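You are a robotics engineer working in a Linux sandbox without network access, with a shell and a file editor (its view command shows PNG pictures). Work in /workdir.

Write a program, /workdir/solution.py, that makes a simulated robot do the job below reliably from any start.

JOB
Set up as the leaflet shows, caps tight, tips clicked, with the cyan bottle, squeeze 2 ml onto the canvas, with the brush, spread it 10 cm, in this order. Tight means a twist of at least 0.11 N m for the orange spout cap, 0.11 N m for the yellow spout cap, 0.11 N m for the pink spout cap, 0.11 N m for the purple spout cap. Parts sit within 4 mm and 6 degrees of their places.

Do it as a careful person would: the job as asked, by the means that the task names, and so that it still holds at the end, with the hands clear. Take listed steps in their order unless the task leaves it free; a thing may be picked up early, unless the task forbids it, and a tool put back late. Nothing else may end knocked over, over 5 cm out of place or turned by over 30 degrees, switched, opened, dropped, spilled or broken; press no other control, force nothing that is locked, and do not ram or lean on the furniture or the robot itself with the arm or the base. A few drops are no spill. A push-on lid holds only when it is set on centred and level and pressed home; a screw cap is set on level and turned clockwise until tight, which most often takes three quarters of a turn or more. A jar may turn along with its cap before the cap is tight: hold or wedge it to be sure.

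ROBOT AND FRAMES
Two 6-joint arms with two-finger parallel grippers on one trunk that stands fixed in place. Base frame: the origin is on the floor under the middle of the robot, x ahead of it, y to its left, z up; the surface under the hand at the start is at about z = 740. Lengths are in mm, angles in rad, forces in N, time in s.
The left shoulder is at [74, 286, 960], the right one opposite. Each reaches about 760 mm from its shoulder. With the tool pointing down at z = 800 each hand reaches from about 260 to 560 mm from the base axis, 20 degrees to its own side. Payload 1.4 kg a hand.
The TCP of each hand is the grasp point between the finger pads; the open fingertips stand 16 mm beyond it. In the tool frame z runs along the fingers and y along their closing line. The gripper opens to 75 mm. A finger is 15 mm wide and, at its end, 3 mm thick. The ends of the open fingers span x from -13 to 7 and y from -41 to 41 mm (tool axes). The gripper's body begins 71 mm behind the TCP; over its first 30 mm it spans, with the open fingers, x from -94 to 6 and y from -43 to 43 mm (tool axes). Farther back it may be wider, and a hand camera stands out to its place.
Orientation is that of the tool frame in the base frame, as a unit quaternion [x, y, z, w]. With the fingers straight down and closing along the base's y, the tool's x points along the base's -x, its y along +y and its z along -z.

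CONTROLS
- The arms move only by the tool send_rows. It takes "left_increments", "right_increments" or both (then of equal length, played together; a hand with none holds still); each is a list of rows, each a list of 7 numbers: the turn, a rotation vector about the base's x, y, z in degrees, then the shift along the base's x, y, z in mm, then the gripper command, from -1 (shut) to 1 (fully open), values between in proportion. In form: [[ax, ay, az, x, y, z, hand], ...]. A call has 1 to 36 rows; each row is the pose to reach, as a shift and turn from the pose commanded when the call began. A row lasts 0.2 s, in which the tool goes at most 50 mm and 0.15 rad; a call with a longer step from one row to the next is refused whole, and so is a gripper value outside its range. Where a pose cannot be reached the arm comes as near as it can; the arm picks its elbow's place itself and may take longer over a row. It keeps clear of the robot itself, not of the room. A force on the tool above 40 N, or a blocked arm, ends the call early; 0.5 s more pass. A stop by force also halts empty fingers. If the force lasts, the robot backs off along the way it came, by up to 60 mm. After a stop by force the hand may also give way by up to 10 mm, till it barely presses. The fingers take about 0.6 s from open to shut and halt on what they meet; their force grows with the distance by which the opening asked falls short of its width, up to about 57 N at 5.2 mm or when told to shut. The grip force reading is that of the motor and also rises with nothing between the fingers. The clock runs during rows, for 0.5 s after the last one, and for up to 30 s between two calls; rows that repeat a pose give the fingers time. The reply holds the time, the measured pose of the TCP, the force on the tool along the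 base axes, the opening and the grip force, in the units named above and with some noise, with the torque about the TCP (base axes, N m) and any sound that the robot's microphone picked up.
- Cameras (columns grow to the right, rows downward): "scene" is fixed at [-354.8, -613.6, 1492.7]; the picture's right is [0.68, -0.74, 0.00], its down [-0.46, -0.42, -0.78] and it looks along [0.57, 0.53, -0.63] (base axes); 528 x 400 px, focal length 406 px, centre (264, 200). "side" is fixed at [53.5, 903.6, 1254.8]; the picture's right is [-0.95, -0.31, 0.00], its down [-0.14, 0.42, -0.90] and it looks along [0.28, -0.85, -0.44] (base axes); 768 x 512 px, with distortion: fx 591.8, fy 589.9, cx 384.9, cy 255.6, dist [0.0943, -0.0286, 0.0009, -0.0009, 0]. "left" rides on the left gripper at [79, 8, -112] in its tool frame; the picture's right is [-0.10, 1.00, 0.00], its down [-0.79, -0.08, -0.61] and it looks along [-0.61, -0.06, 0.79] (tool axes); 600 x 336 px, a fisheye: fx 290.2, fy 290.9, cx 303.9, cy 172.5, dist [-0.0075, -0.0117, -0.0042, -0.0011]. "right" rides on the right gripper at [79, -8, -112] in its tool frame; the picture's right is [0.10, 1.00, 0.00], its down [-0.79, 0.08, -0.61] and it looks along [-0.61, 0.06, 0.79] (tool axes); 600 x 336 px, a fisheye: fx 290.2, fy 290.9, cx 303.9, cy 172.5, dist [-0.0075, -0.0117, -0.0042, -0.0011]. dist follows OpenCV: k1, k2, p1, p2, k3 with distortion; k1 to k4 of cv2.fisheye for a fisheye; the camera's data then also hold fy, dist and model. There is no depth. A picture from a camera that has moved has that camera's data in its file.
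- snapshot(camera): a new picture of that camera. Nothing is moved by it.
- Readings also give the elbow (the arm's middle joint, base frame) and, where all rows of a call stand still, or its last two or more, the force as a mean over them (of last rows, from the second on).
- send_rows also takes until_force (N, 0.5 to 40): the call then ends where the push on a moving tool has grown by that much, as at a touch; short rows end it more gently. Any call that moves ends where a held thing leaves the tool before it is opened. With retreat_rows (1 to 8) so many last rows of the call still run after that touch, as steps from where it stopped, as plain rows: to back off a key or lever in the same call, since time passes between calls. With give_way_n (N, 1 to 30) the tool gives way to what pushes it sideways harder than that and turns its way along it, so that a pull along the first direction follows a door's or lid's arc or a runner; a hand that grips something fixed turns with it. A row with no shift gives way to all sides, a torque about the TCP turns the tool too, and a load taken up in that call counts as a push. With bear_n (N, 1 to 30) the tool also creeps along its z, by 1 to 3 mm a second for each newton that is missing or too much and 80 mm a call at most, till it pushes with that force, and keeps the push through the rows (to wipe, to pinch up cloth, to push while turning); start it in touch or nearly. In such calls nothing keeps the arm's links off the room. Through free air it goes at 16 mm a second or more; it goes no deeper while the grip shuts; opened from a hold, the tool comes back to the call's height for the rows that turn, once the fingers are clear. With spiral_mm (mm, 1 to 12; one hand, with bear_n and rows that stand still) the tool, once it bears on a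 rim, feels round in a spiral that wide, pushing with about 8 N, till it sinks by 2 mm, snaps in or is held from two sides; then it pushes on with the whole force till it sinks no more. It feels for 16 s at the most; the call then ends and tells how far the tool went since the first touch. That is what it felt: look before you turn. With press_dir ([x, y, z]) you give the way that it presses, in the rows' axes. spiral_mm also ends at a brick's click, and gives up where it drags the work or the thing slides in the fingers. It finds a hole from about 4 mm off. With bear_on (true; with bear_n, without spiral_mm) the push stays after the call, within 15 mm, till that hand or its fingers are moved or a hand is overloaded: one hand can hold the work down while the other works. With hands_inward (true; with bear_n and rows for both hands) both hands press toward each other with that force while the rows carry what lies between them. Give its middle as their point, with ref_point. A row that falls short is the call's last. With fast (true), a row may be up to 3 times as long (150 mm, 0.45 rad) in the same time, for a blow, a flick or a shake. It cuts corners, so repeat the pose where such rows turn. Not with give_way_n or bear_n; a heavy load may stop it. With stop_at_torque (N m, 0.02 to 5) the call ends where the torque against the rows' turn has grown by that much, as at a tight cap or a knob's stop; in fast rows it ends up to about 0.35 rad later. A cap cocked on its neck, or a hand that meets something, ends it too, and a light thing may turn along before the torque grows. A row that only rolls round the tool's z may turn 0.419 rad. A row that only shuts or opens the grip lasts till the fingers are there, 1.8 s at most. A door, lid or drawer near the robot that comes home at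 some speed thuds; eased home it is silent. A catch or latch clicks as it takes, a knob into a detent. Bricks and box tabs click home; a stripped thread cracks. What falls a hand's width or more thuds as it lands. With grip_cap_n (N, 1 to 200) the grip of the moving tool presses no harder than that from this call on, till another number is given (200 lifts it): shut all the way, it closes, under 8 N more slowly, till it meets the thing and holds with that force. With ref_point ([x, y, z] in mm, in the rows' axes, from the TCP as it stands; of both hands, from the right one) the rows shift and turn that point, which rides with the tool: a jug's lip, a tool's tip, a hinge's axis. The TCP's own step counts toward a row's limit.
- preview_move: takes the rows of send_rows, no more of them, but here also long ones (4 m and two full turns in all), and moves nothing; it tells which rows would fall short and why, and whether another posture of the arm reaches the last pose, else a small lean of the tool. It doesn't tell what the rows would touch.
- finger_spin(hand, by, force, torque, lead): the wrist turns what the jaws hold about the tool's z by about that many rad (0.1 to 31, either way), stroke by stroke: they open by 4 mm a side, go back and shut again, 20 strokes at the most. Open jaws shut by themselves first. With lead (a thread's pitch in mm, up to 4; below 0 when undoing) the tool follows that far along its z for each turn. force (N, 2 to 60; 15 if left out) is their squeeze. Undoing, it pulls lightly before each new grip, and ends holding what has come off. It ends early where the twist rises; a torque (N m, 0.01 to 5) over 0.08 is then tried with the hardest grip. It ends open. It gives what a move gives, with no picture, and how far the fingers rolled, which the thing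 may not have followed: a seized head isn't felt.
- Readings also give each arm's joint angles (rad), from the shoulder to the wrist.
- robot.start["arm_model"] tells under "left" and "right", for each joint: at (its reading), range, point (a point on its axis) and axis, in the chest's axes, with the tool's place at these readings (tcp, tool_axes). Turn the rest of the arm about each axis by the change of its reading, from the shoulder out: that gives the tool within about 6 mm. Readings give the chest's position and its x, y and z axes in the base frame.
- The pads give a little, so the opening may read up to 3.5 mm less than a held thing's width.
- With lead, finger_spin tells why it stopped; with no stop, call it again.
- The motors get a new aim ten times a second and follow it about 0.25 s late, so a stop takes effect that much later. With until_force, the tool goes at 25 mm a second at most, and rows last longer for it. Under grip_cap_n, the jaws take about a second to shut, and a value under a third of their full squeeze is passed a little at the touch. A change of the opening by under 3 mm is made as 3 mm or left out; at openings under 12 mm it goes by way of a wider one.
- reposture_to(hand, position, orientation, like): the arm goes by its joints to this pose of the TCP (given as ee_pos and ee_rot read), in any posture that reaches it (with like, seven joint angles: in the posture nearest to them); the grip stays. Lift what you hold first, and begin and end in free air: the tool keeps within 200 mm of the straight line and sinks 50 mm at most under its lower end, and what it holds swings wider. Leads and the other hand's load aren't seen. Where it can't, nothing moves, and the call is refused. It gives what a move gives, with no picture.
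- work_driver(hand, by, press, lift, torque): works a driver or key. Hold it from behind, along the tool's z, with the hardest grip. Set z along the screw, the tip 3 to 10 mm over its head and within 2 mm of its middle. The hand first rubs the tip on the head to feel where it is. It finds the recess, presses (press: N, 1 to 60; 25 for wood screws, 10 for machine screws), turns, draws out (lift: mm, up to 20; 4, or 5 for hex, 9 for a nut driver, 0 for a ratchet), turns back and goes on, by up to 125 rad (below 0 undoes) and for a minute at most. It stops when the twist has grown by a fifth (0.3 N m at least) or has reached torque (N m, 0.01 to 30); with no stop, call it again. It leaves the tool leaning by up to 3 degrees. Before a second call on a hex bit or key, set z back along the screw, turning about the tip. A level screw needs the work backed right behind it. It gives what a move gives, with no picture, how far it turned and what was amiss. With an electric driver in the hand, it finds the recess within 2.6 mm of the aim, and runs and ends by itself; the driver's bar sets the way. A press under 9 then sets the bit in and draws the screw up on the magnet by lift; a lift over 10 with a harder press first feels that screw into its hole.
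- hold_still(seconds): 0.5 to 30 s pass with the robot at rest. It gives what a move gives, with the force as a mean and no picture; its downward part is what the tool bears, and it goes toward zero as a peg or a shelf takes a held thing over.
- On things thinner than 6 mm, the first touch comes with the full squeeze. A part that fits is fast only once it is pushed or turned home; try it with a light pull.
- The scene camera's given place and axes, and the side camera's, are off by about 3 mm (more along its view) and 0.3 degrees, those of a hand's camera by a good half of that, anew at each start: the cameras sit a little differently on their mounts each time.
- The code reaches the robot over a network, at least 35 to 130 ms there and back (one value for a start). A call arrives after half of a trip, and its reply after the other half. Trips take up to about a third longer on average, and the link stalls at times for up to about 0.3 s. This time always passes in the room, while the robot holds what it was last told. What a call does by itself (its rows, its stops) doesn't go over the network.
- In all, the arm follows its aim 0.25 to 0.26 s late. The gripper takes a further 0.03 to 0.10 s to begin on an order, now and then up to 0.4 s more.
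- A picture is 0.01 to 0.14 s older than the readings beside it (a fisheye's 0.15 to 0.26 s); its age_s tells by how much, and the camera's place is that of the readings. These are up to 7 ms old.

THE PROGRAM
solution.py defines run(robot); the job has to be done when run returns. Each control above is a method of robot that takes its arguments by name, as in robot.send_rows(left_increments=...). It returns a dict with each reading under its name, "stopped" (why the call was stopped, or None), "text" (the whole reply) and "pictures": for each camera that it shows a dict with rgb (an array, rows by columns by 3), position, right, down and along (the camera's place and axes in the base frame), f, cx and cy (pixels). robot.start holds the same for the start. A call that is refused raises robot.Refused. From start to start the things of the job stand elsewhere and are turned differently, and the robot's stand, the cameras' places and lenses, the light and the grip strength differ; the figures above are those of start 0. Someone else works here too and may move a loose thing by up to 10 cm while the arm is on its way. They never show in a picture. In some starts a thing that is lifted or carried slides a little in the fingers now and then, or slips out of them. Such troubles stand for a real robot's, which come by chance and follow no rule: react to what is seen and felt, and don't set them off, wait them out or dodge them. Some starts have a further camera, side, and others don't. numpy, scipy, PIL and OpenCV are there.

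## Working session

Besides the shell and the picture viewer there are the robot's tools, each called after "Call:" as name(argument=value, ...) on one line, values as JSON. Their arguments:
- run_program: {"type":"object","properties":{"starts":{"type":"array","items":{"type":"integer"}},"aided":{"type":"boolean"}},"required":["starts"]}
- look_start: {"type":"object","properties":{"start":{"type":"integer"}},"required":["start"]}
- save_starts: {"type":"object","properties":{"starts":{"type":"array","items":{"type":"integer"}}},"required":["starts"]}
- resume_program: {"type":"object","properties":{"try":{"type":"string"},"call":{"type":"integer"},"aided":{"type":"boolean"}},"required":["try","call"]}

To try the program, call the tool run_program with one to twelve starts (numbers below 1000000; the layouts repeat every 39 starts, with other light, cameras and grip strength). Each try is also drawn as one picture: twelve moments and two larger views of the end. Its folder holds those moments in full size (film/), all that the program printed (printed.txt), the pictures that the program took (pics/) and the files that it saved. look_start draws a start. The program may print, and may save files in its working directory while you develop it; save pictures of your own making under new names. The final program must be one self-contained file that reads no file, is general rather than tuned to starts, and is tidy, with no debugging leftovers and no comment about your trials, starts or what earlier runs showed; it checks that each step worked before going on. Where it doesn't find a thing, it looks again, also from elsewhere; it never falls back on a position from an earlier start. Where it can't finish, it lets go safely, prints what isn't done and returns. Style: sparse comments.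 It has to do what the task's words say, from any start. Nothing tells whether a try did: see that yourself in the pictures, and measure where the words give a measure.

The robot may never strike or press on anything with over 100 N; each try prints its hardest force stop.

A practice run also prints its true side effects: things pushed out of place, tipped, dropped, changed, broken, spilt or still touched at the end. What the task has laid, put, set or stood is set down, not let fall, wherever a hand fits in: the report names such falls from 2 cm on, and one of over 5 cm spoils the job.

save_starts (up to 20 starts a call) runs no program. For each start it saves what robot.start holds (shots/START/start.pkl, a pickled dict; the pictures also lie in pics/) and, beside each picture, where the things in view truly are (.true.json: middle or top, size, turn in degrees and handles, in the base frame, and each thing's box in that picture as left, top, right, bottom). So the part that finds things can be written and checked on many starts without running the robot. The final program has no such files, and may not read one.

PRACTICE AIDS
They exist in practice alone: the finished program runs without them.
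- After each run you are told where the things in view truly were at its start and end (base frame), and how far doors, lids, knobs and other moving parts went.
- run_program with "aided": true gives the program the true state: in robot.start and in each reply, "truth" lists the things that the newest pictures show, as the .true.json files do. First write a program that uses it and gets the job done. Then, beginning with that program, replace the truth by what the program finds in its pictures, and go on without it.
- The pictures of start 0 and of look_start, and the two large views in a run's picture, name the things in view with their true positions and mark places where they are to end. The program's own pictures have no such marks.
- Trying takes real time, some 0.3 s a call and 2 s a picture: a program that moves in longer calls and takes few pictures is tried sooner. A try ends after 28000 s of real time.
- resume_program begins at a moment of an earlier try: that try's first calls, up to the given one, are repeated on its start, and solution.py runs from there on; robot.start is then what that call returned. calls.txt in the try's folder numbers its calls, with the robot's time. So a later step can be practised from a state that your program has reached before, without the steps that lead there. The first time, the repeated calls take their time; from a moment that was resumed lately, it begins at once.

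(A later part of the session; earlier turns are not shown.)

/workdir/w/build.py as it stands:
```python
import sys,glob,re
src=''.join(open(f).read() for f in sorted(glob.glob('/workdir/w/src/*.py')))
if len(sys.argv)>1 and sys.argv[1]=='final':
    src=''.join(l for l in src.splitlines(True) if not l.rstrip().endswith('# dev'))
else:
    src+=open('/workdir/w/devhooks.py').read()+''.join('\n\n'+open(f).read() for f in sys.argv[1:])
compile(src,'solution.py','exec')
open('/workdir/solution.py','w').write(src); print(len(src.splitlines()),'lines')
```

```bash
cd /workdir/w; cat src/h_paint.py
```

```text
# ---------------------------------------------------------------- painting

NOZZLE, DRAWN_BACK, BRISTLES = shift(0, 0, -158), shift(0, 0, -50), shift(-120, 0, -4)
CANVAS_TOP = CANVAS_LEVEL + 17.6
DOSE, STROKE, OVERRUN = 2.0, 100.0, 18.0
CELL, JOG, THROW = 0.5, 4.0, 13.0


def shows(view, points, hiders):
    """Whether points lie in a picture and clear of the hands and of other things."""
    clear = view.clear * (1 - view.silhouette([hull for thing in hiders for hull in thing.hulls()], 3))
    return view.sample(clear, view.project(points), False) > 0


def paint_patch(view, surface, halves, place, hiders):
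    """The cells of a level surface that the patch of cyan paint nearest to a place on it covers."""
    xs, ys = (np.arange(-half, half, CELL) for half in halves)
    cells = grid(xs, ys, [1.0]).reshape(len(xs), len(ys), 3)
    pixels, shown = view.project(apply(surface, cells)), shows(view, apply(surface, cells), hiders)
    labels, count = ndimage.label(ndimage.binary_opening((view.sample(view.layer("teal"), pixels) > 0.5) & shown, iterations=3))
    if count == 0:
        return np.zeros((0, 3))
    nearness = np.exp(-(norm(cells[..., :2] - place[:2]) / 25) ** 2)
    patch = labels == 1 + ndimage.sum(nearness, labels, np.arange(count) + 1).argmax()
    around = ndimage.binary_dilation(patch, iterations=8) & shown
    red = view.sample(view.layer("colour")[..., 0].copy(), pixels)
    edge = (np.median(red[patch]) + np.median(red[ndimage.binary_dilation(around, iterations=4) & ~around])) / 2
    patch = ndimage.binary_fill_holes(around & (red < edge) | ndimage.binary_erosion(patch, iterations=3))
    DEV.patch(view, pixels, patch)  # dev
    return cells[patch]


def volume_of(cells):
    """The ml in a round blob, by the widest circle in it; the paint stands nearly 4 mm thick."""
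    if len(cells) < 20:
        return 0.0
    index = np.round((cells[:, :2] - cells[:, :2].min(0)) / CELL).astype(int) + 1
    mask = np.zeros(index.max(0) + 2, bool)
    mask[tuple(index.T)] = True
    radius = ndimage.distance_transform_edt(mask).max() * CELL
    DEV.note("blob diameter", 2 * radius, 2 * np.sqrt(len(cells) / np.pi) * CELL)  # dev
    return 3.9e-3 * np.pi * radius ** 2


class Painter(Job):
    spot, way = None, None
    squeeze, volume, depth, reach = 12.0, 0.0, 3.0, 0.0

    def aims(self, arm, place, hold):
        """Poses of the cyan bottle with its nozzle over a place, and what each costs with a hold."""
        azimuth, dip, spin = grid(np.arange(0, 360, 15), (20, 30, 40), np.arange(0, 360, 15)).T * DEG
        poses = shift(*place) @ turn("z", azimuth) @ shift(-THROW, 0, 32) @ turn("y", np.pi / 2 + dip) @ turn("z", spin) @ NOZZLE
        way = np.array([poses @ hold, poses @ DRAWN_BACK @ hold])
        return poses, self.rate_way(arm, way, 45, (self.cyan,), True) + 12 * (dip - 35 * DEG) ** 2 + 8 * way[0, :, 2, 1] ** 2

    def plan_squeeze(self, place):
        """The best way to take the cyan bottle and point it at a place: (cost, arm, hold)."""
        holds, best, nearer = holds_of(self.cyan), (np.inf, None, None), self.nearest(self.cyan.pose[:3, 3])
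        for arm in nearer, self.other(nearer):
            costs = self.rate(arm, self.cyan, Site(None, self.cyan.pose), holds) + 3 * (arm is not nearer)
            if costs.min() < best[0]:
                costs += [[self.aims(arm, place, hold)[1].min()] for hold in holds]
                tilt, spin = np.unravel_index(costs.argmin(), costs.shape)
                if costs.min() < best[0]:
                    best = costs.min(), arm, spins_of(self.cyan)[spin] @ holds[tilt]
        return best

    def plan_stroke(self, start, end):
        """The best way to drag the bristles from start to end: (cost, arm, hold, the brush's slant)."""
        azimuth, pitch = grid(np.arange(0, 360, 12), (22, 30)).T * DEG
        slants = turn("z", azimuth) @ turn("y", pitch) @ BRISTLES
        trailing = np.c_[np.cos(azimuth), np.sin(azimuth)] @ (start - end)[:2] / norm(start - end)
        way = shift(*np.array([start, (start + end) / 2, end, start + (0, 0, 30), end + (0, 0, 30)]).T)[:, None] @ slants
        holds, best = holds_of(self.brush), (np.inf,)
        for arm in self.arms:
            for hold, cost in zip(holds, self.rate(arm, self.brush, Site(None, self.brush.pose), holds)[:, 0]):
                if cost < best[0]:
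                    there = self.rate_way(arm, way @ hold, 18, (self.brush,)) + 2 * (np.pi - lean(slants @ hold)) ** 2
                    there += np.where(trailing > -0.1, 8 * (1 - trailing) ** 2, np.inf)
                    if cost + there.min() < best[0]:
                        best = cost + there.min(), arm, hold, slants[there.argmin()]
        return best

    def plan_painting(self):
        """Where on the canvas the paint is to go, and which way it is to be spread."""
        options = []
        for side in 1, -1:
            ends = np.array([(-15, side * 55, 17.6), (-15, side * (55 - STROKE - OVERRUN), 17.6)])
            start, end = apply(self.canvas.pose, ends)
            a, b = self.plan_squeeze(start), self.plan_stroke(start, end)
            DEV.note("painting", side, a[0], b[0], *([b[1].side, 180 - lean(b[2]) / DEG, heading(b[3]) / DEG, lean(b[3]) / DEG, 180 - lean(b[3] @ b[2]) / DEG] if len(b) > 1 else []))  # dev
            options.append((a[0] + b[0], ends[0], np.array([0.0, -side, 0.0])))
        return min(options, key=lambda option: option[0])[1:]

    def paint_cells(self, view, hiders):
        return paint_patch(view, self.canvas.pose @ shift(0, 0, 17.6), (60, 123), self.spot, hiders)

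    def aside(self, arm, tool, place):
        """A pose near a given one in which the hand does not hide a place from the other hand's camera."""
        other, offsets = self.other(arm), grid(np.arange(-150, 151, 30), np.arange(-150, 151, 30), (0, 30))
        ray = (other.pose @ self.calibration.mount(other.side))[:3, 3] - place
        way = np.array([shift(*offsets.T * share) @ tool for share in (1, 0.5)])
        centres, radii = arm.balls(arm.motors(way[0]), arm.gap)
        gaps = (norm(np.cross(centres - place, ray / norm(ray))) - radii).min(-1)
        cost = self.rate_way(arm, way, arm.gap, (), True) + norm(offsets) / 30 + np.interp(gaps, (0, 24), (30, 0))
        cost += crowding(self.apart((centres, radii), other, other.q) - 35)
        DEV.note("aside", offsets[cost.argmin()], cost.min(), gaps[cost.argmin()], gaps[norm(offsets) == 0])  # dev
        return way[0, cost.argmin()] if np.isfinite(cost.min()) else tool

    def pulse(self, arm, tool, seconds):
        """Squeezes for about some seconds, one at the least, and tells how long it did.

        The hand keeps moving, since rows that only change the grip last longer.
        """
        arm.glide(shift(0, 0, JOG) @ tool)
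        began, rows = arm.time, max(round((seconds - 0.6) / 0.2), 2)
        arm.play(arm.motors(shift(0, 0, np.linspace(JOG, 0, rows + 1)[1:]) @ tool), grip_cap_n=self.squeeze)
        lasted = arm.time - began
        DEV.note("pulse lasted", lasted, "asked", seconds)  # dev
        arm.play(arm.motors(shift(0, 0, [JOG / 2, JOG, JOG, JOG]) @ tool), grip_cap_n=LIGHT)
        return lasted

    def dose(self, arm, pose, place):
        """Squeezes the held bottle at a pose, pulse by pulse, and measures the blob after each."""
        aim, back = pose @ inverse(self.cyan.local), pose @ DRAWN_BACK @ inverse(self.cyan.local)
        aside, dry = self.aside(arm, back, place), 0
        # Till it is measured, the flow in ml a second is guessed from the strength of the grip.
        flow = 0.063 * (max(hand.strength for hand in self.arms) - 35.5)
        while self.volume < DOSE + 0.1:
            missing = DOSE + 0.5 - self.volume
            seconds = self.pulse(arm, aim, missing / flow if missing < 1.95 * flow else 1.0)
            arm.glide(back)
            arm.glide(aside, 24.0)
            view, hiders = self.look(self.other(arm)), [self.cyan, arm.fingers()]
            volume = volume_of(self.paint_cells(view, hiders))
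            DEV.note("DOSE", self.squeeze, "volume", volume, shows(view, place + grid((-8, 8), (-8, 8), [0]), hiders))  # dev
            if volume < DOSE + 0.1 and not shows(view, place + grid((-8, 8), (-8, 8), [0]), hiders).all():
                raise Failed("the paint cannot be watched")
            flow, self.volume = (volume - self.volume) / seconds, volume
            dry = (dry + 1) * (flow < 0.1)
            self.squeeze = min(self.squeeze + (dry > 0), 16.0)
            if dry > 2:
                raise Failed("too little paint comes out")

    def squeeze_paint(self):
        cyan = self.cyan
        if self.spot is not None:
            self.volume = volume_of(self.view_paint())
        if self.volume >= DOSE:
            return
        self.locate(cyan)
        if cyan.home is not None:
            self.tidy(cyan)
        if self.spot is None:
            self.locate(self.brush, np.inf)
            self.spot, self.way = self.plan_painting()
        place = apply(self.canvas.pose, self.spot)[0]
        cost, arm, hold = self.plan_squeeze(place)
        if np.isinf(cost):
            raise Failed("the cyan bottle cannot be brought over the canvas")
        self.pick(arm, cyan, hold)
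        self.measure(arm, None, False)
        DEV.dose_test(self, arm)  # dev
        poses, costs = self.aims(arm, place, inverse(cyan.local))
        pose = poses[costs.argmin()]
        DEV.note("aim", costs.min(), lean(pose) / DEG - 90, "az", np.arctan2(pose[1, 2], pose[0, 2]) / DEG, "closing", (pose @ inverse(cyan.local))[2, 1])  # dev
        if np.isinf(costs.min()):
            raise Failed("the cyan bottle lies badly in the hand")
        arm.grip(0, LIGHT)
        self.travel(arm, arm.motors(pose @ inverse(cyan.local)))
        self.watch(arm, place, (self.canvas,), False, 22.0)
        self.measure(arm, None, False)
        self.dose(arm, pose, place)
        self.put_away(arm)

    def view_paint(self):
        return self.paint_cells(self.check_canvas(), [arm.fingers() for arm in self.arms])

    def find_paint(self):
        cells = self.view_paint()
        DEV.note("BLOB from above", volume_of(cells) * 4.05 / 3.9, cells.mean(0) if len(cells) else "", self.spot)  # dev
        if len(cells) == 0:
            raise Failed("no paint is seen on the canvas")
        self.spot = np.r_[cells.mean(0)[:2], 17.6]

    def spread_paint(self):
        brush = self.brush
        self.locate(brush, 2.0)
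        start, end = apply(self.canvas.pose, [self.spot - 15 * self.way, self.spot + (STROKE + OVERRUN) * self.way])
        cost, *plan = self.plan_stroke(start, end)
        if np.isinf(cost):
            raise Failed("the brush cannot be brought over the canvas")
        arm, hold, slant = plan
        self.pick(arm, brush, hold)

        def tool(share, height):
            return shift(0, 0, height) @ shift(*(start + np.multiply.outer(share, end - start)).T) @ slant @ inverse(brush.local)

        self.travel(arm, arm.motors(tool(0, 30)))
        self.measure(arm, None, self.watch(arm, apply(self.canvas.pose, (0, 0, 18))[0], (self.canvas,), False))
        self.park(self.other(arm))
        for _ in range(2):
            self.travel(arm, arm.motors(tool(0, 30)))
            arm.settle(tool(0, 10))
            shares = np.r_[np.zeros(4), np.linspace(0, 1, 25)]
            arm.wiggle(arm.motors(tool(shares, np.interp(np.arange(29), (0, 3), (7, -self.depth)))), np.full(29, 1.0))
            DEV.note("stroked at depth", self.depth, difference(arm.pose, tool(1, -self.depth)) * D6)  # dev
            arm.glide(tool(1, 30))
            self.depth = min(self.depth + 2, 12)
        self.put_away(arm)
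        self.reach = ((self.view_paint() - self.spot) @ self.way).max(initial=0.0)
        DEV.note("SMEAR", self.reach)  # dev
        if self.reach < STROKE + 3:
            raise Failed("the paint is not spread far enough")
        if self.canvas_miss() > 3.6:
            self.place_canvas()

    def steps(self):
        """The job's steps in their order, each as (name, method, arguments...)."""
        parts = ("bottle", self.place_bottle), ("cap", self.screw), ("tip", self.fit_tip)
        return [*((f"riser {k + 1}", self.place_riser, k) for k in range(len(FRAMES))), ("canvas", self.place_canvas),
                *((f"{colour} {part}", step, k) for part, step in parts for k, colour in enumerate(COLOURS)),
                ("drip cup", self.place_cup), ("checking the canvas", self.place_canvas, 3.2),
                ("squeezing the paint", self.squeeze_paint), ("cyan bottle back", self.tidy, self.cyan),
                ("finding the paint", self.find_paint), ("spreading the paint", self.spread_paint), ("brush back", self.tidy, self.brush)]


def run(robot):
    job = Painter(robot)
    steps = job.steps()
    try:
        job.survey()
        while steps:
            job.insist(*steps[0][1:])
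            steps.pop(0)
        print(f"Done: about {job.volume:.1f} ml of paint, spread by {job.reach / 10:.1f} cm.")
    except Exception as trouble:
        print(f"Stopped: {trouble}. Not done: {', '.join(step[0] for step in steps)}.")
    job.withdraw()
```

```bash
cd /workdir/w; python build.py final; sed -n 1,420p /workdir/solution.py
```

```text
2376 lines
"""Sets up the pour kit as its leaflet shows, squeezes cyan paint onto the canvas and brushes it out.

Lengths are in mm and angles in rad; poses are 4 x 4 matrices in the robot's base frame.
"""
import contextlib
import copy
from collections import namedtuple

import cv2
import numpy as np
from scipy import ndimage
from scipy.linalg import block_diag
from scipy.spatial import ConvexHull
from scipy.spatial.distance import cdist
from scipy.spatial.transform import Rotation

cv2.setNumThreads(1)
DEG = np.pi / 180

# The kit. Places on the tray are given from the middle of its four frames, x toward the rack.
TABLE = 740.0
MAT = TABLE + 13.7
RACK_TOP = MAT + 23.6
FRAMES = [(42.0, -105.0), (42.0, 105.0), (-42.0, -105.0), (-42.0, 105.0)]
HOLES = [(129.8, y) for y in (136.0, 68.0, 0.0, -68.0, -136.0)]
COLOURS = ["orange", "yellow", "pink", "purple"]


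class Failed(Exception):
    """A step did not work; the message says how."""


# ---------------------------------------------------------------- geometry

def shift(x, y=0.0, z=0.0):
    x, y, z = np.broadcast_arrays(x, y, z)
    pose = np.tile(np.eye(4), x.shape + (1, 1))
    pose[..., 0, 3], pose[..., 1, 3], pose[..., 2, 3] = x, y, z
    return pose


def turn(axis, angle):
    i, j = {"x": (1, 2), "y": (2, 0), "z": (0, 1)}[axis]
    pose = np.tile(np.eye(4), np.shape(angle) + (1, 1))
    pose[..., i, i] = pose[..., j, j] = np.cos(angle)
    pose[..., j, i], pose[..., i, j] = np.sin(angle), -np.sin(angle)
    return pose


def rigid(position, rotation):
    pose = shift(*np.moveaxis(np.asarray(position, float) + 0 * rotation[..., 0], -1, 0))
    pose[..., :3, :3] = rotation
    return pose


def inverse(pose):
    back = np.swapaxes(pose[..., :3, :3], -1, -2)
    return rigid(-(back @ pose[..., :3, 3:])[..., 0], back)


def apply(pose, points):
    return np.atleast_2d(points) @ np.swapaxes(pose[..., :3, :3], -1, -2) + pose[..., None, :3, 3]


def nudged(pose, step):
    """Shifts a pose by step[:3] and turns it about its own origin by step[3:], both in the outer axes."""
    step = np.asarray(step, float)
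    spin = Rotation.from_rotvec(step[..., 3:].reshape(-1, 3)).as_matrix().reshape(step.shape[:-1] + (3, 3))
    return rigid(pose[..., :3, 3] + step[..., :3], spin @ pose[..., :3, :3])


def difference(a, b):
    """The step that takes pose b to pose a."""
    spin = a[..., :3, :3] @ np.swapaxes(b[..., :3, :3], -1, -2)
    vector = Rotation.from_matrix(spin.reshape(-1, 3, 3)).as_rotvec().reshape(spin.shape[:-1])
    return np.concatenate([a[..., :3, 3] - b[..., :3, 3], vector], -1)


def lever(offset):
    """Takes a step of a body at one point to its step at another, that far off."""
    matrix = np.eye(6)
    matrix[:3, 3:] = np.cross(offset, np.eye(3))
    return matrix


def swung(pose, pivot, spin):
    """Turns a pose about a point by a rotation vector."""
    centre = shift(*np.moveaxis(np.asarray(pivot, float), -1, 0))
    return nudged(centre, np.concatenate([0 * spin, spin], -1)) @ inverse(centre) @ pose


def norm(vector):
    return np.linalg.norm(vector, axis=-1)


def wrap(angle, period=2 * np.pi):
    return (angle + period / 2) % period - period / 2


def heading(pose):
    return np.arctan2(pose[..., 1, 0], pose[..., 0, 0])


def lean(pose):
    return np.arccos(np.clip(pose[..., 2, 2], -1, 1))


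def spread(shifts, turns):
    """A covariance for a pose step."""
    return np.diag(np.r_[np.broadcast_to(shifts, 3), np.broadcast_to(turns, 3) * DEG] ** 2)


def grid(*axes):
    return np.stack([a.ravel() for a in np.meshgrid(*axes, indexing="ij")], -1).astype(float)


def hand_pose(position, azimuth, tilt):
    """The fingers close level and point toward the azimuth, tilted up from straight down."""
    position = np.moveaxis(np.asarray(position, float), -1, 0)
    return shift(*position) @ turn("z", azimuth) @ turn("y", np.pi - np.asarray(tilt))


# ---------------------------------------------------------------- the arms' geometry and its errors

JOINT_LOW = np.array([-1.4, -1.45, 0.5, -1.5, -1.48, -2.02])
JOINT_HIGH = np.array([1.4, 1.98, 2.98, 1.5, 1.48, 2.02])
FLANGE = turn("y", np.pi / 2) @ shift(44.0, 0.0, 166.3)
UPPER_ARM, FOREARM, FOREARM_BEND = 264.0, np.hypot(245.0, 60.0), np.arctan2(60.0, 245.0)
FEET = {"left": shift(60.0, 300.0, 960.0), "right": shift(60.0, -300.0, 960.0)}
MOUNTS = {"left": rigid((78.8, 7.8, -111.9), Rotation.from_quat((-0.21724, -0.23975, 0.70098, 0.63558)).as_matrix()),
          "right": rigid((78.8, -7.8, -113.6), Rotation.from_quat((-0.23938, -0.21736, 0.6357, 0.70095)).as_matrix())}


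def links(q):
    """Frames of shoulder, elbow, wrist pitch, wrist yaw and tool, from the arm's foot."""
    shoulder = turn("z", q[..., 0]) @ shift(20.0)
    elbow = shoulder @ turn("y", q[..., 1]) @ shift(0.0, 0.0, UPPER_ARM)
    pitch = elbow @ turn("y", q[..., 2] - np.pi / 2) @ shift(245.0, 0.0, 60.0)
    yaw = pitch @ turn("y", q[..., 3]) @ shift(74.0)
    return shoulder, elbow, pitch, yaw, yaw @ turn("z", q[..., 4]) @ turn("x", q[..., 5]) @ FLANGE


def solve_joints(pose):
    """Joint angles for a tool pose given from the arm's foot; an arm that is too short comes out stretched."""
    wrist = pose @ inverse(FLANGE)
    x, y, z = np.moveaxis(wrist[..., :3, 3], -1, 0)
    azimuth = np.arctan2(y, x)
    m = turn("z", -azimuth) @ wrist
    pitch = np.arctan2(-m[..., 2, 0], m[..., 0, 0])
    out, up = np.hypot(x, y) - 20.0 - 74.0 * np.cos(pitch), z + 74.0 * np.sin(pitch)
    bend = np.arccos(np.clip((out ** 2 + up ** 2 - UPPER_ARM ** 2 - FOREARM ** 2) / (2 * UPPER_ARM * FOREARM), -1, 1))
    shoulder = np.arctan2(out, up) - np.arctan2(FOREARM * np.sin(bend), UPPER_ARM + FOREARM * np.cos(bend))
    elbow = bend + FOREARM_BEND
    return np.stack([azimuth, shoulder, elbow, wrap(pitch + np.pi / 2 - shoulder - elbow),
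                     np.arcsin(np.clip(m[..., 1, 0], -1, 1)), np.arctan2(-m[..., 1, 2], m[..., 1, 1])], -1)


def joint_room(q):
    """How far the joints are from their stops; a nearly straight elbow counts by the tilt of the hand it allows."""
    stretch = (511.6 - 516.0 * np.cos((q[..., 2] - FOREARM_BEND) / 2)) / 240
    return np.minimum(np.minimum(q - JOINT_LOW, JOINT_HIGH - q).min(-1), stretch)


def gravity_load(q):
    """Rough torque of the arm's own weight on each joint, in N m."""
    shoulder, elbow, pitch, yaw, tool = links(q)
    at = [frame[..., :3, 3] for frame in (shoulder, elbow, pitch, yaw)]
    hand = (tool @ shift(-39.0, 0.0, -86.0))[..., :3, 3]
    masses = [(1.4, (at[0] + at[1]) / 2), (1.0, (at[1] + at[2]) / 2), (0.9, at[3]), (0.7, hand)]
    axes = [shoulder[..., :3, 1]] * 3 + [yaw[..., :3, 2], tool[..., :3, 2]]
    load = [np.zeros(q.shape[:-1])]
    for k, axis in enumerate(axes):
        j = min(k, 3)
        moment = sum(mass * (place - at[j]) for mass, place in masses[j:])
        load.append(9.81e-3 * (moment[..., 0] * axis[..., 1] - moment[..., 1] * axis[..., 0]))
    return np.stack(load, -1)


class Calibration:
    """A Kalman filter for where the hands and the tray truly are, fed by pictures of the tray.

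    Each arm has its joints' offsets, sag under load and play, a step of its foot and a step of its camera.
    The tray's place and heading come last.
    """
    UNITS = np.r_[np.full(18, DEG), np.tile(np.repeat((1, DEG), 3), 2)]
    GUESS = UNITS * np.ravel([(0, 0.13, 0.43, 0, 0, 0), (0, 0.04, 0, 0.25, 0.7, 0), (0.11, 0.02, 0, 0, 0.03, 0),
                              (0, 0, -2, 0.08, -0.83, 0), (0, 0, 0, -0.08, -0.11, 0)])
    DOUBT = UNITS * np.ravel([(1, 0.6, 0.7, 2.5, 2, 3), (0.001, 0.015, 0.02, 0.06, 0.3, 0.05), np.full(6, 0.015),
                              (8, 8, 2.5, 0.2, 0.45, 0.001), (1.2, 1, 1.8, 0.15, 0.15, 0.3)])
    BACKLASH = np.array([0, 0, 0, 0.12, 0.04, 0]) * DEG
    JITTER = np.array([0.05, 0.035, 0.04, 0.05, 0.05, 0.06]) * DEG
    SCALE = np.r_[DOUBT, DOUBT, 70.0, 90.0, 3 * DEG]

    def __init__(self):
        self.x = np.r_[self.GUESS, self.GUESS, 450.0, 50.0, 0.0]
        self.covariance = np.diag(self.SCALE ** 2)

    def part(self, side, x=None):
        x = self.x if x is None else x
        return x[..., :30] if side == "left" else x[..., 30:60]

    def tray(self, x=None):
        x = self.x if x is None else x
        return shift(x[..., -3], x[..., -2]) @ turn("z", x[..., -1])

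    def mount(self, side, x=None):
        return nudged(MOUNTS[side], self.part(side, x)[..., 24:])

    def foot(self, side, x=None):
        return nudged(FEET[side], self.part(side, x)[..., 18:24])

    def joint_error(self, side, q, drift, x=None):
        part, load = self.part(side, x), gravity_load(q)
        return part[..., :6] + part[..., 6:12] * load - part[..., 12:18] * drift + self.BACKLASH * np.tanh(load / 0.05)

    def tool(self, side, q, drift=0.0, trim=0.0, x=None):
        return self.foot(side, x) @ links(q + self.joint_error(side, q, drift, x) + trim)[-1]

    def motors(self, side, pose, drift=0.0, trim=0.0):
        true = solve_joints(inverse(self.foot(side)) @ pose)
        return true - self.joint_error(side, true - self.part(side)[:6], drift) - trim

    def camera(self, side, q, drift, x):
        """The camera's pose against the tray at x, its derivatives by the state, and its jitter."""
        x = x + np.vstack([np.zeros(len(x)), np.diag(self.SCALE * 1e-4)])
        poses = self.tray() @ inverse(self.tray(x)) @ self.tool(side, q, drift, x=x) @ self.mount(side, x)
        slope = (difference(poses[1:], poses[0]) / (self.SCALE[:, None] * 1e-4)).T
        joints = self.part(side, slope)[:, :6]
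        return poses[0], slope, joints @ np.diag(self.JITTER ** 2) @ joints.T + spread(0.25, 0.03)

    def expect(self, side, q, drift):
        pose, slope, jitter = self.camera(side, q, drift, self.x)
        return pose, slope @ self.covariance @ slope.T + jitter

    def loosen_tray(self, slide, twist):
        self.covariance[-3:, -3:] += np.diag([slide, slide, twist * DEG]) ** 2

    def learn(self, side, q, drift, pose, information, pull):
        """Takes in a sighting: a cost with gradient `pull` and curvature `information` at a camera pose.

        Gives the camera's pose against the updated tray.
        """
        x = self.x
        for _ in range(3):
            expected, slope, jitter = self.camera(side, q, drift, x)
            soften = np.linalg.inv(np.eye(6) + information @ (slope @ self.covariance @ slope.T + jitter))
            gain = self.covariance @ slope.T @ soften
            x = self.x - gain @ (information @ (difference(expected, pose) + slope @ (self.x - x)) + pull)
        covariance = self.covariance - gain @ information @ slope @ self.covariance
        pose = self.tray(x) @ inverse(self.tray()) @ pose
        self.x, self.covariance = x, (covariance + covariance.T) / 2
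        return pose

    def trim(self, side, q, drift, pose):
        """The joints' passing error that explains a measured camera pose."""
        expected, slope, jitter = self.camera(side, q, drift, self.x)
        return self.JITTER ** 2 * (self.part(side, slope)[:, :6].T @ np.linalg.solve(jitter, difference(pose, expected)))


# ---------------------------------------------------------------- pictures

# Hue, its tolerance, and the least vividness.
PAINTS = {"orange": (21, 12, 0.43), "yellow": (49, 12, 0.43), "pink": (331, 22, 0.21), "purple": (268, 20, 0.28),
          "sky": (213, 9, 0.29), "teal": (213, 19, 0.17), "marble": (300, 0, 0)}
ALIKE = {"teal": "sky"}
PROBES = np.vstack([np.zeros(6), np.diag([0.01] * 3 + [1e-4] * 3)])


def finger_hulls(gap):
    """Convex pieces of the fingers and of their rail, in the tool frame."""
    tip = [(5.5, 0, 16.5), (5.5, 3, 16.5), (-6, 0, 14), (-6, 3, 14)]
    knee = [(5.5, 0, -11), (5.5, 7.5, -11), (-26, 0, -11), (-26, 5, -11)]
    root = [(5.5, 0, -69), (5.5, 26, -48), (5.5, 26, -69), (-48, 0, -46), (-60, 0, -69), (-60, 26, -69)]
    pieces = [(np.array(piece, float) + (0, gap / 2, 0)) * (1, side, 1)
              for piece in (tip + knee, knee + root) for side in (1, -1)]
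    return pieces + [grid((-40, 6), (-44, 44), (-59, -100))]


class View:
    """One picture with its lens, its pose and a mask of the pixels that show the room."""

    def __init__(self, picture, pose=None, doubt=None):
        self.rgb = np.asarray(picture["rgb"])[..., :3]
        self.focal = np.array([picture["f"], picture.get("fy") or picture["f"]], float)
        self.centre = np.array([picture["cx"], picture["cy"]], float)
        self.fisheye = picture.get("model") == "fisheye"
        self.dist = np.zeros(5) if picture.get("dist") is None else np.asarray(picture["dist"], float)
        self.pose = self.stated_pose(picture) if pose is None else pose
        self.doubt = spread(4.0, 0.4) if doubt is None else doubt
        self.clear = np.ones(self.rgb.shape[:2], np.uint8)
        if self.fisheye:
            self.clear = cv2.circle(self.clear * 0, tuple(map(int, self.centre)), int(1.03 * self.focal[0]), 1, -1)
        self.white = np.percentile(self.rgb[self.clear > 0], 75, axis=0).astype(np.float32) + 1
        self.cache = {}

    @staticmethod
    def stated_pose(picture):
        axes = np.array([picture["right"], picture["down"], picture["along"]], float).T
        return rigid(picture["position"], Rotation.from_matrix(axes).as_matrix())

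    @property
    def eye(self):
        return self.pose[:3, 3]

    def project(self, points, pose=None):
        x, y, z = np.moveaxis(apply(inverse(self.pose if pose is None else pose), points), -1, 0)
        k = self.dist
        if self.fisheye:
            radius = np.hypot(x, y) + 1e-9
            angle = np.arctan2(radius, z)
            a2 = np.minimum(angle, 1.2) ** 2
            scale = angle * (1 + a2 * (k[0] + a2 * (k[1] + a2 * (k[2] + a2 * k[3])))) / radius
            u, v = x * scale, y * scale
        else:
            u, v = x / np.maximum(z, 1.0), y / np.maximum(z, 1.0)
            r2 = np.minimum(u * u + v * v, 1.5)
            scale = 1 + r2 * (k[0] + r2 * (k[1] + r2 * k[4]))
            u, v = (u * scale + 2 * k[2] * u * v + k[3] * (r2 + 2 * u * u),
                    v * scale + 2 * k[3] * u * v + k[2] * (r2 + 2 * v * v))
        return np.stack([u, v], -1) * self.focal + self.centre

    def on_level(self, pixels, z):
        """Where the pixels' rays meet the level z."""
        flat = (np.asarray(pixels, float) - self.centre) / self.focal
        seen = norm(flat)[..., None] + 1e-9
        true, k = seen, self.dist
        for _ in range(6):
            t2 = np.minimum(true, 1.2) ** 2
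            true = seen / (1 + t2 * (k[0] + t2 * (k[1] + t2 * (k[2] + t2 * k[3] if self.fisheye else k[4]))))
        angle = true if self.fisheye else np.arctan(true)
        rays = np.concatenate([flat / seen * np.sin(angle), np.cos(angle)], -1) @ self.pose[:3, :3].T
        reach = (z - self.eye[2]) / np.minimum(rays[..., 2:], -1e-3)
        return self.eye + rays * reach

    @staticmethod
    def sample(image, pixels, smooth=True):
        flat = np.clip(pixels, -9e3, 9e3).astype(np.float32).reshape(-1, pixels.shape[-2], 2)
        values = cv2.remap(image, flat[..., 0], flat[..., 1], cv2.INTER_LINEAR if smooth else cv2.INTER_NEAREST)
        return values.reshape(pixels.shape[:-1] + image.shape[2:])

    def sees(self, points):
        return self.sample(self.clear, self.project(points), False) > 0

    def silhouette(self, hulls, grow=0, pose=None):
        mask = np.zeros_like(self.clear)
        for hull in hulls:
            pixels = np.clip(self.project(hull, pose), -2e3, 2e3)
            cv2.fillConvexPoly(mask, cv2.convexHull(np.round(pixels * 8).astype(np.int32)), 1, shift=3)
        return cv2.dilate(mask, np.ones((2 * grow + 1,) * 2, np.uint8)) if grow else mask

    def balance(self, points):
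        """Takes the white balance from points on the bare table; tells whether enough of them were in view."""
        colours = self.sample(self.rgb, self.project(points), False)[self.sees(points)].astype(float)
        colours = colours[(colours.min(1) > 60) & (np.ptp(colours, axis=1) < 0.4 * colours.max(1)) & (colours[:, 0] > 0.95 * colours[:, 2])]
        if len(colours) < 40:
            return False
        unclipped = colours[colours.max(1) < 248]
        logs = np.log(unclipped if len(unclipped) > 15 else colours)
        self.white = (np.exp(np.median(logs - logs[:, 1:2], 0)) * np.median(colours[:, 1])).astype(np.float32)
        self.cache = {}
        return True

    def layer(self, name):
        """Derived images: 'colour' (the table is 1), 'light', 'plain', 'blue', 'hue', 'vivid', or where a paint shows."""
        if name not in self.cache:
            if name == "colour":
                value = cv2.GaussianBlur(self.rgb.astype(np.float32), (0, 0), 0.6) / self.white
            elif name == "light":
                value = self.layer("colour").mean(2)
            elif name == "plain":
                value = 4 * np.log(self.layer("light") + 0.05)
            elif name == "blue":
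                colour = self.layer("colour") + 0.06
                value = np.log(colour[..., 2] / colour[..., 0])
            elif name == "hue":
                value = cv2.cvtColor(self.layer("colour"), cv2.COLOR_RGB2HSV)[..., 0]
            elif name == "vivid":
                colour = self.layer("colour")
                value = np.ptp(colour, axis=2) / (colour.max(2) + 0.08)
            elif name == "marble":
                value = cv2.GaussianBlur(self.tint(name), (0, 0), 1.0) / (self.layer("light") + 0.3)
                value = cv2.morphologyEx(np.clip((value - 0.01) / 0.025, 0, 1), cv2.MORPH_CLOSE, np.ones((7, 7), np.uint8))
            elif name == "hollow":
                light = self.layer("light") + 0.05
                shade = np.log(cv2.morphologyEx(light, cv2.MORPH_CLOSE, np.ones((81, 81), np.uint8)) / light)
                value = np.clip(shade / 0.7, 0, 1) * np.clip((0.2 - self.layer("vivid")) / 0.08, 0, 1)
            else:
                hue, width, vivid = PAINTS[name]
                near = np.clip((width - np.abs(wrap(self.layer("hue") - hue, 360))) / 6 + 0.5, 0, 1)
                value = near * np.clip((self.layer("vivid") - vivid) / 0.12 + 0.5, 0, 1)
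            self.cache[name] = value.astype(np.float32)
        return self.cache[name]

    def tint(self, paint):
        """A linear measure of a paint, whose edges stay in place under blur."""
        if paint == "hollow":
            return -0.5 * self.layer("light")
        weights = np.cos((PAINTS[paint][0] - np.array([0, 120, 240])) * DEG) / 1.5
        return self.layer("colour") @ weights.astype(np.float32)

    def profiles(self, image, pixels, normals, reach):
        """Samples across edges at every half pixel; also tells which samples are clear."""
        steps = np.arange(-reach, reach + 0.1, 0.5)
        line = pixels[:, None] + steps[:, None] * normals[:, None]
        return steps, self.sample(image, line), self.sample(self.clear, line, False) > 0


def peaks(score, steps):
    """The place and height of each row's maximum, and whether it is a true peak."""
    rows = np.arange(len(score))
    best = score[:, 1:-1].argmax(1) + 1
    a, b, c = score[rows, best - 1], score[rows, best], score[rows, best + 1]
    place = steps[best] + np.clip(0.25 * (a - c) / np.minimum(a - 2 * b + c, -1e-9), -0.5, 0.5)
    return place, b, (b >= a) & (b >= c)


def robust(residual, scale):
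    return 1 / (1 + (residual / scale) ** 2)
```

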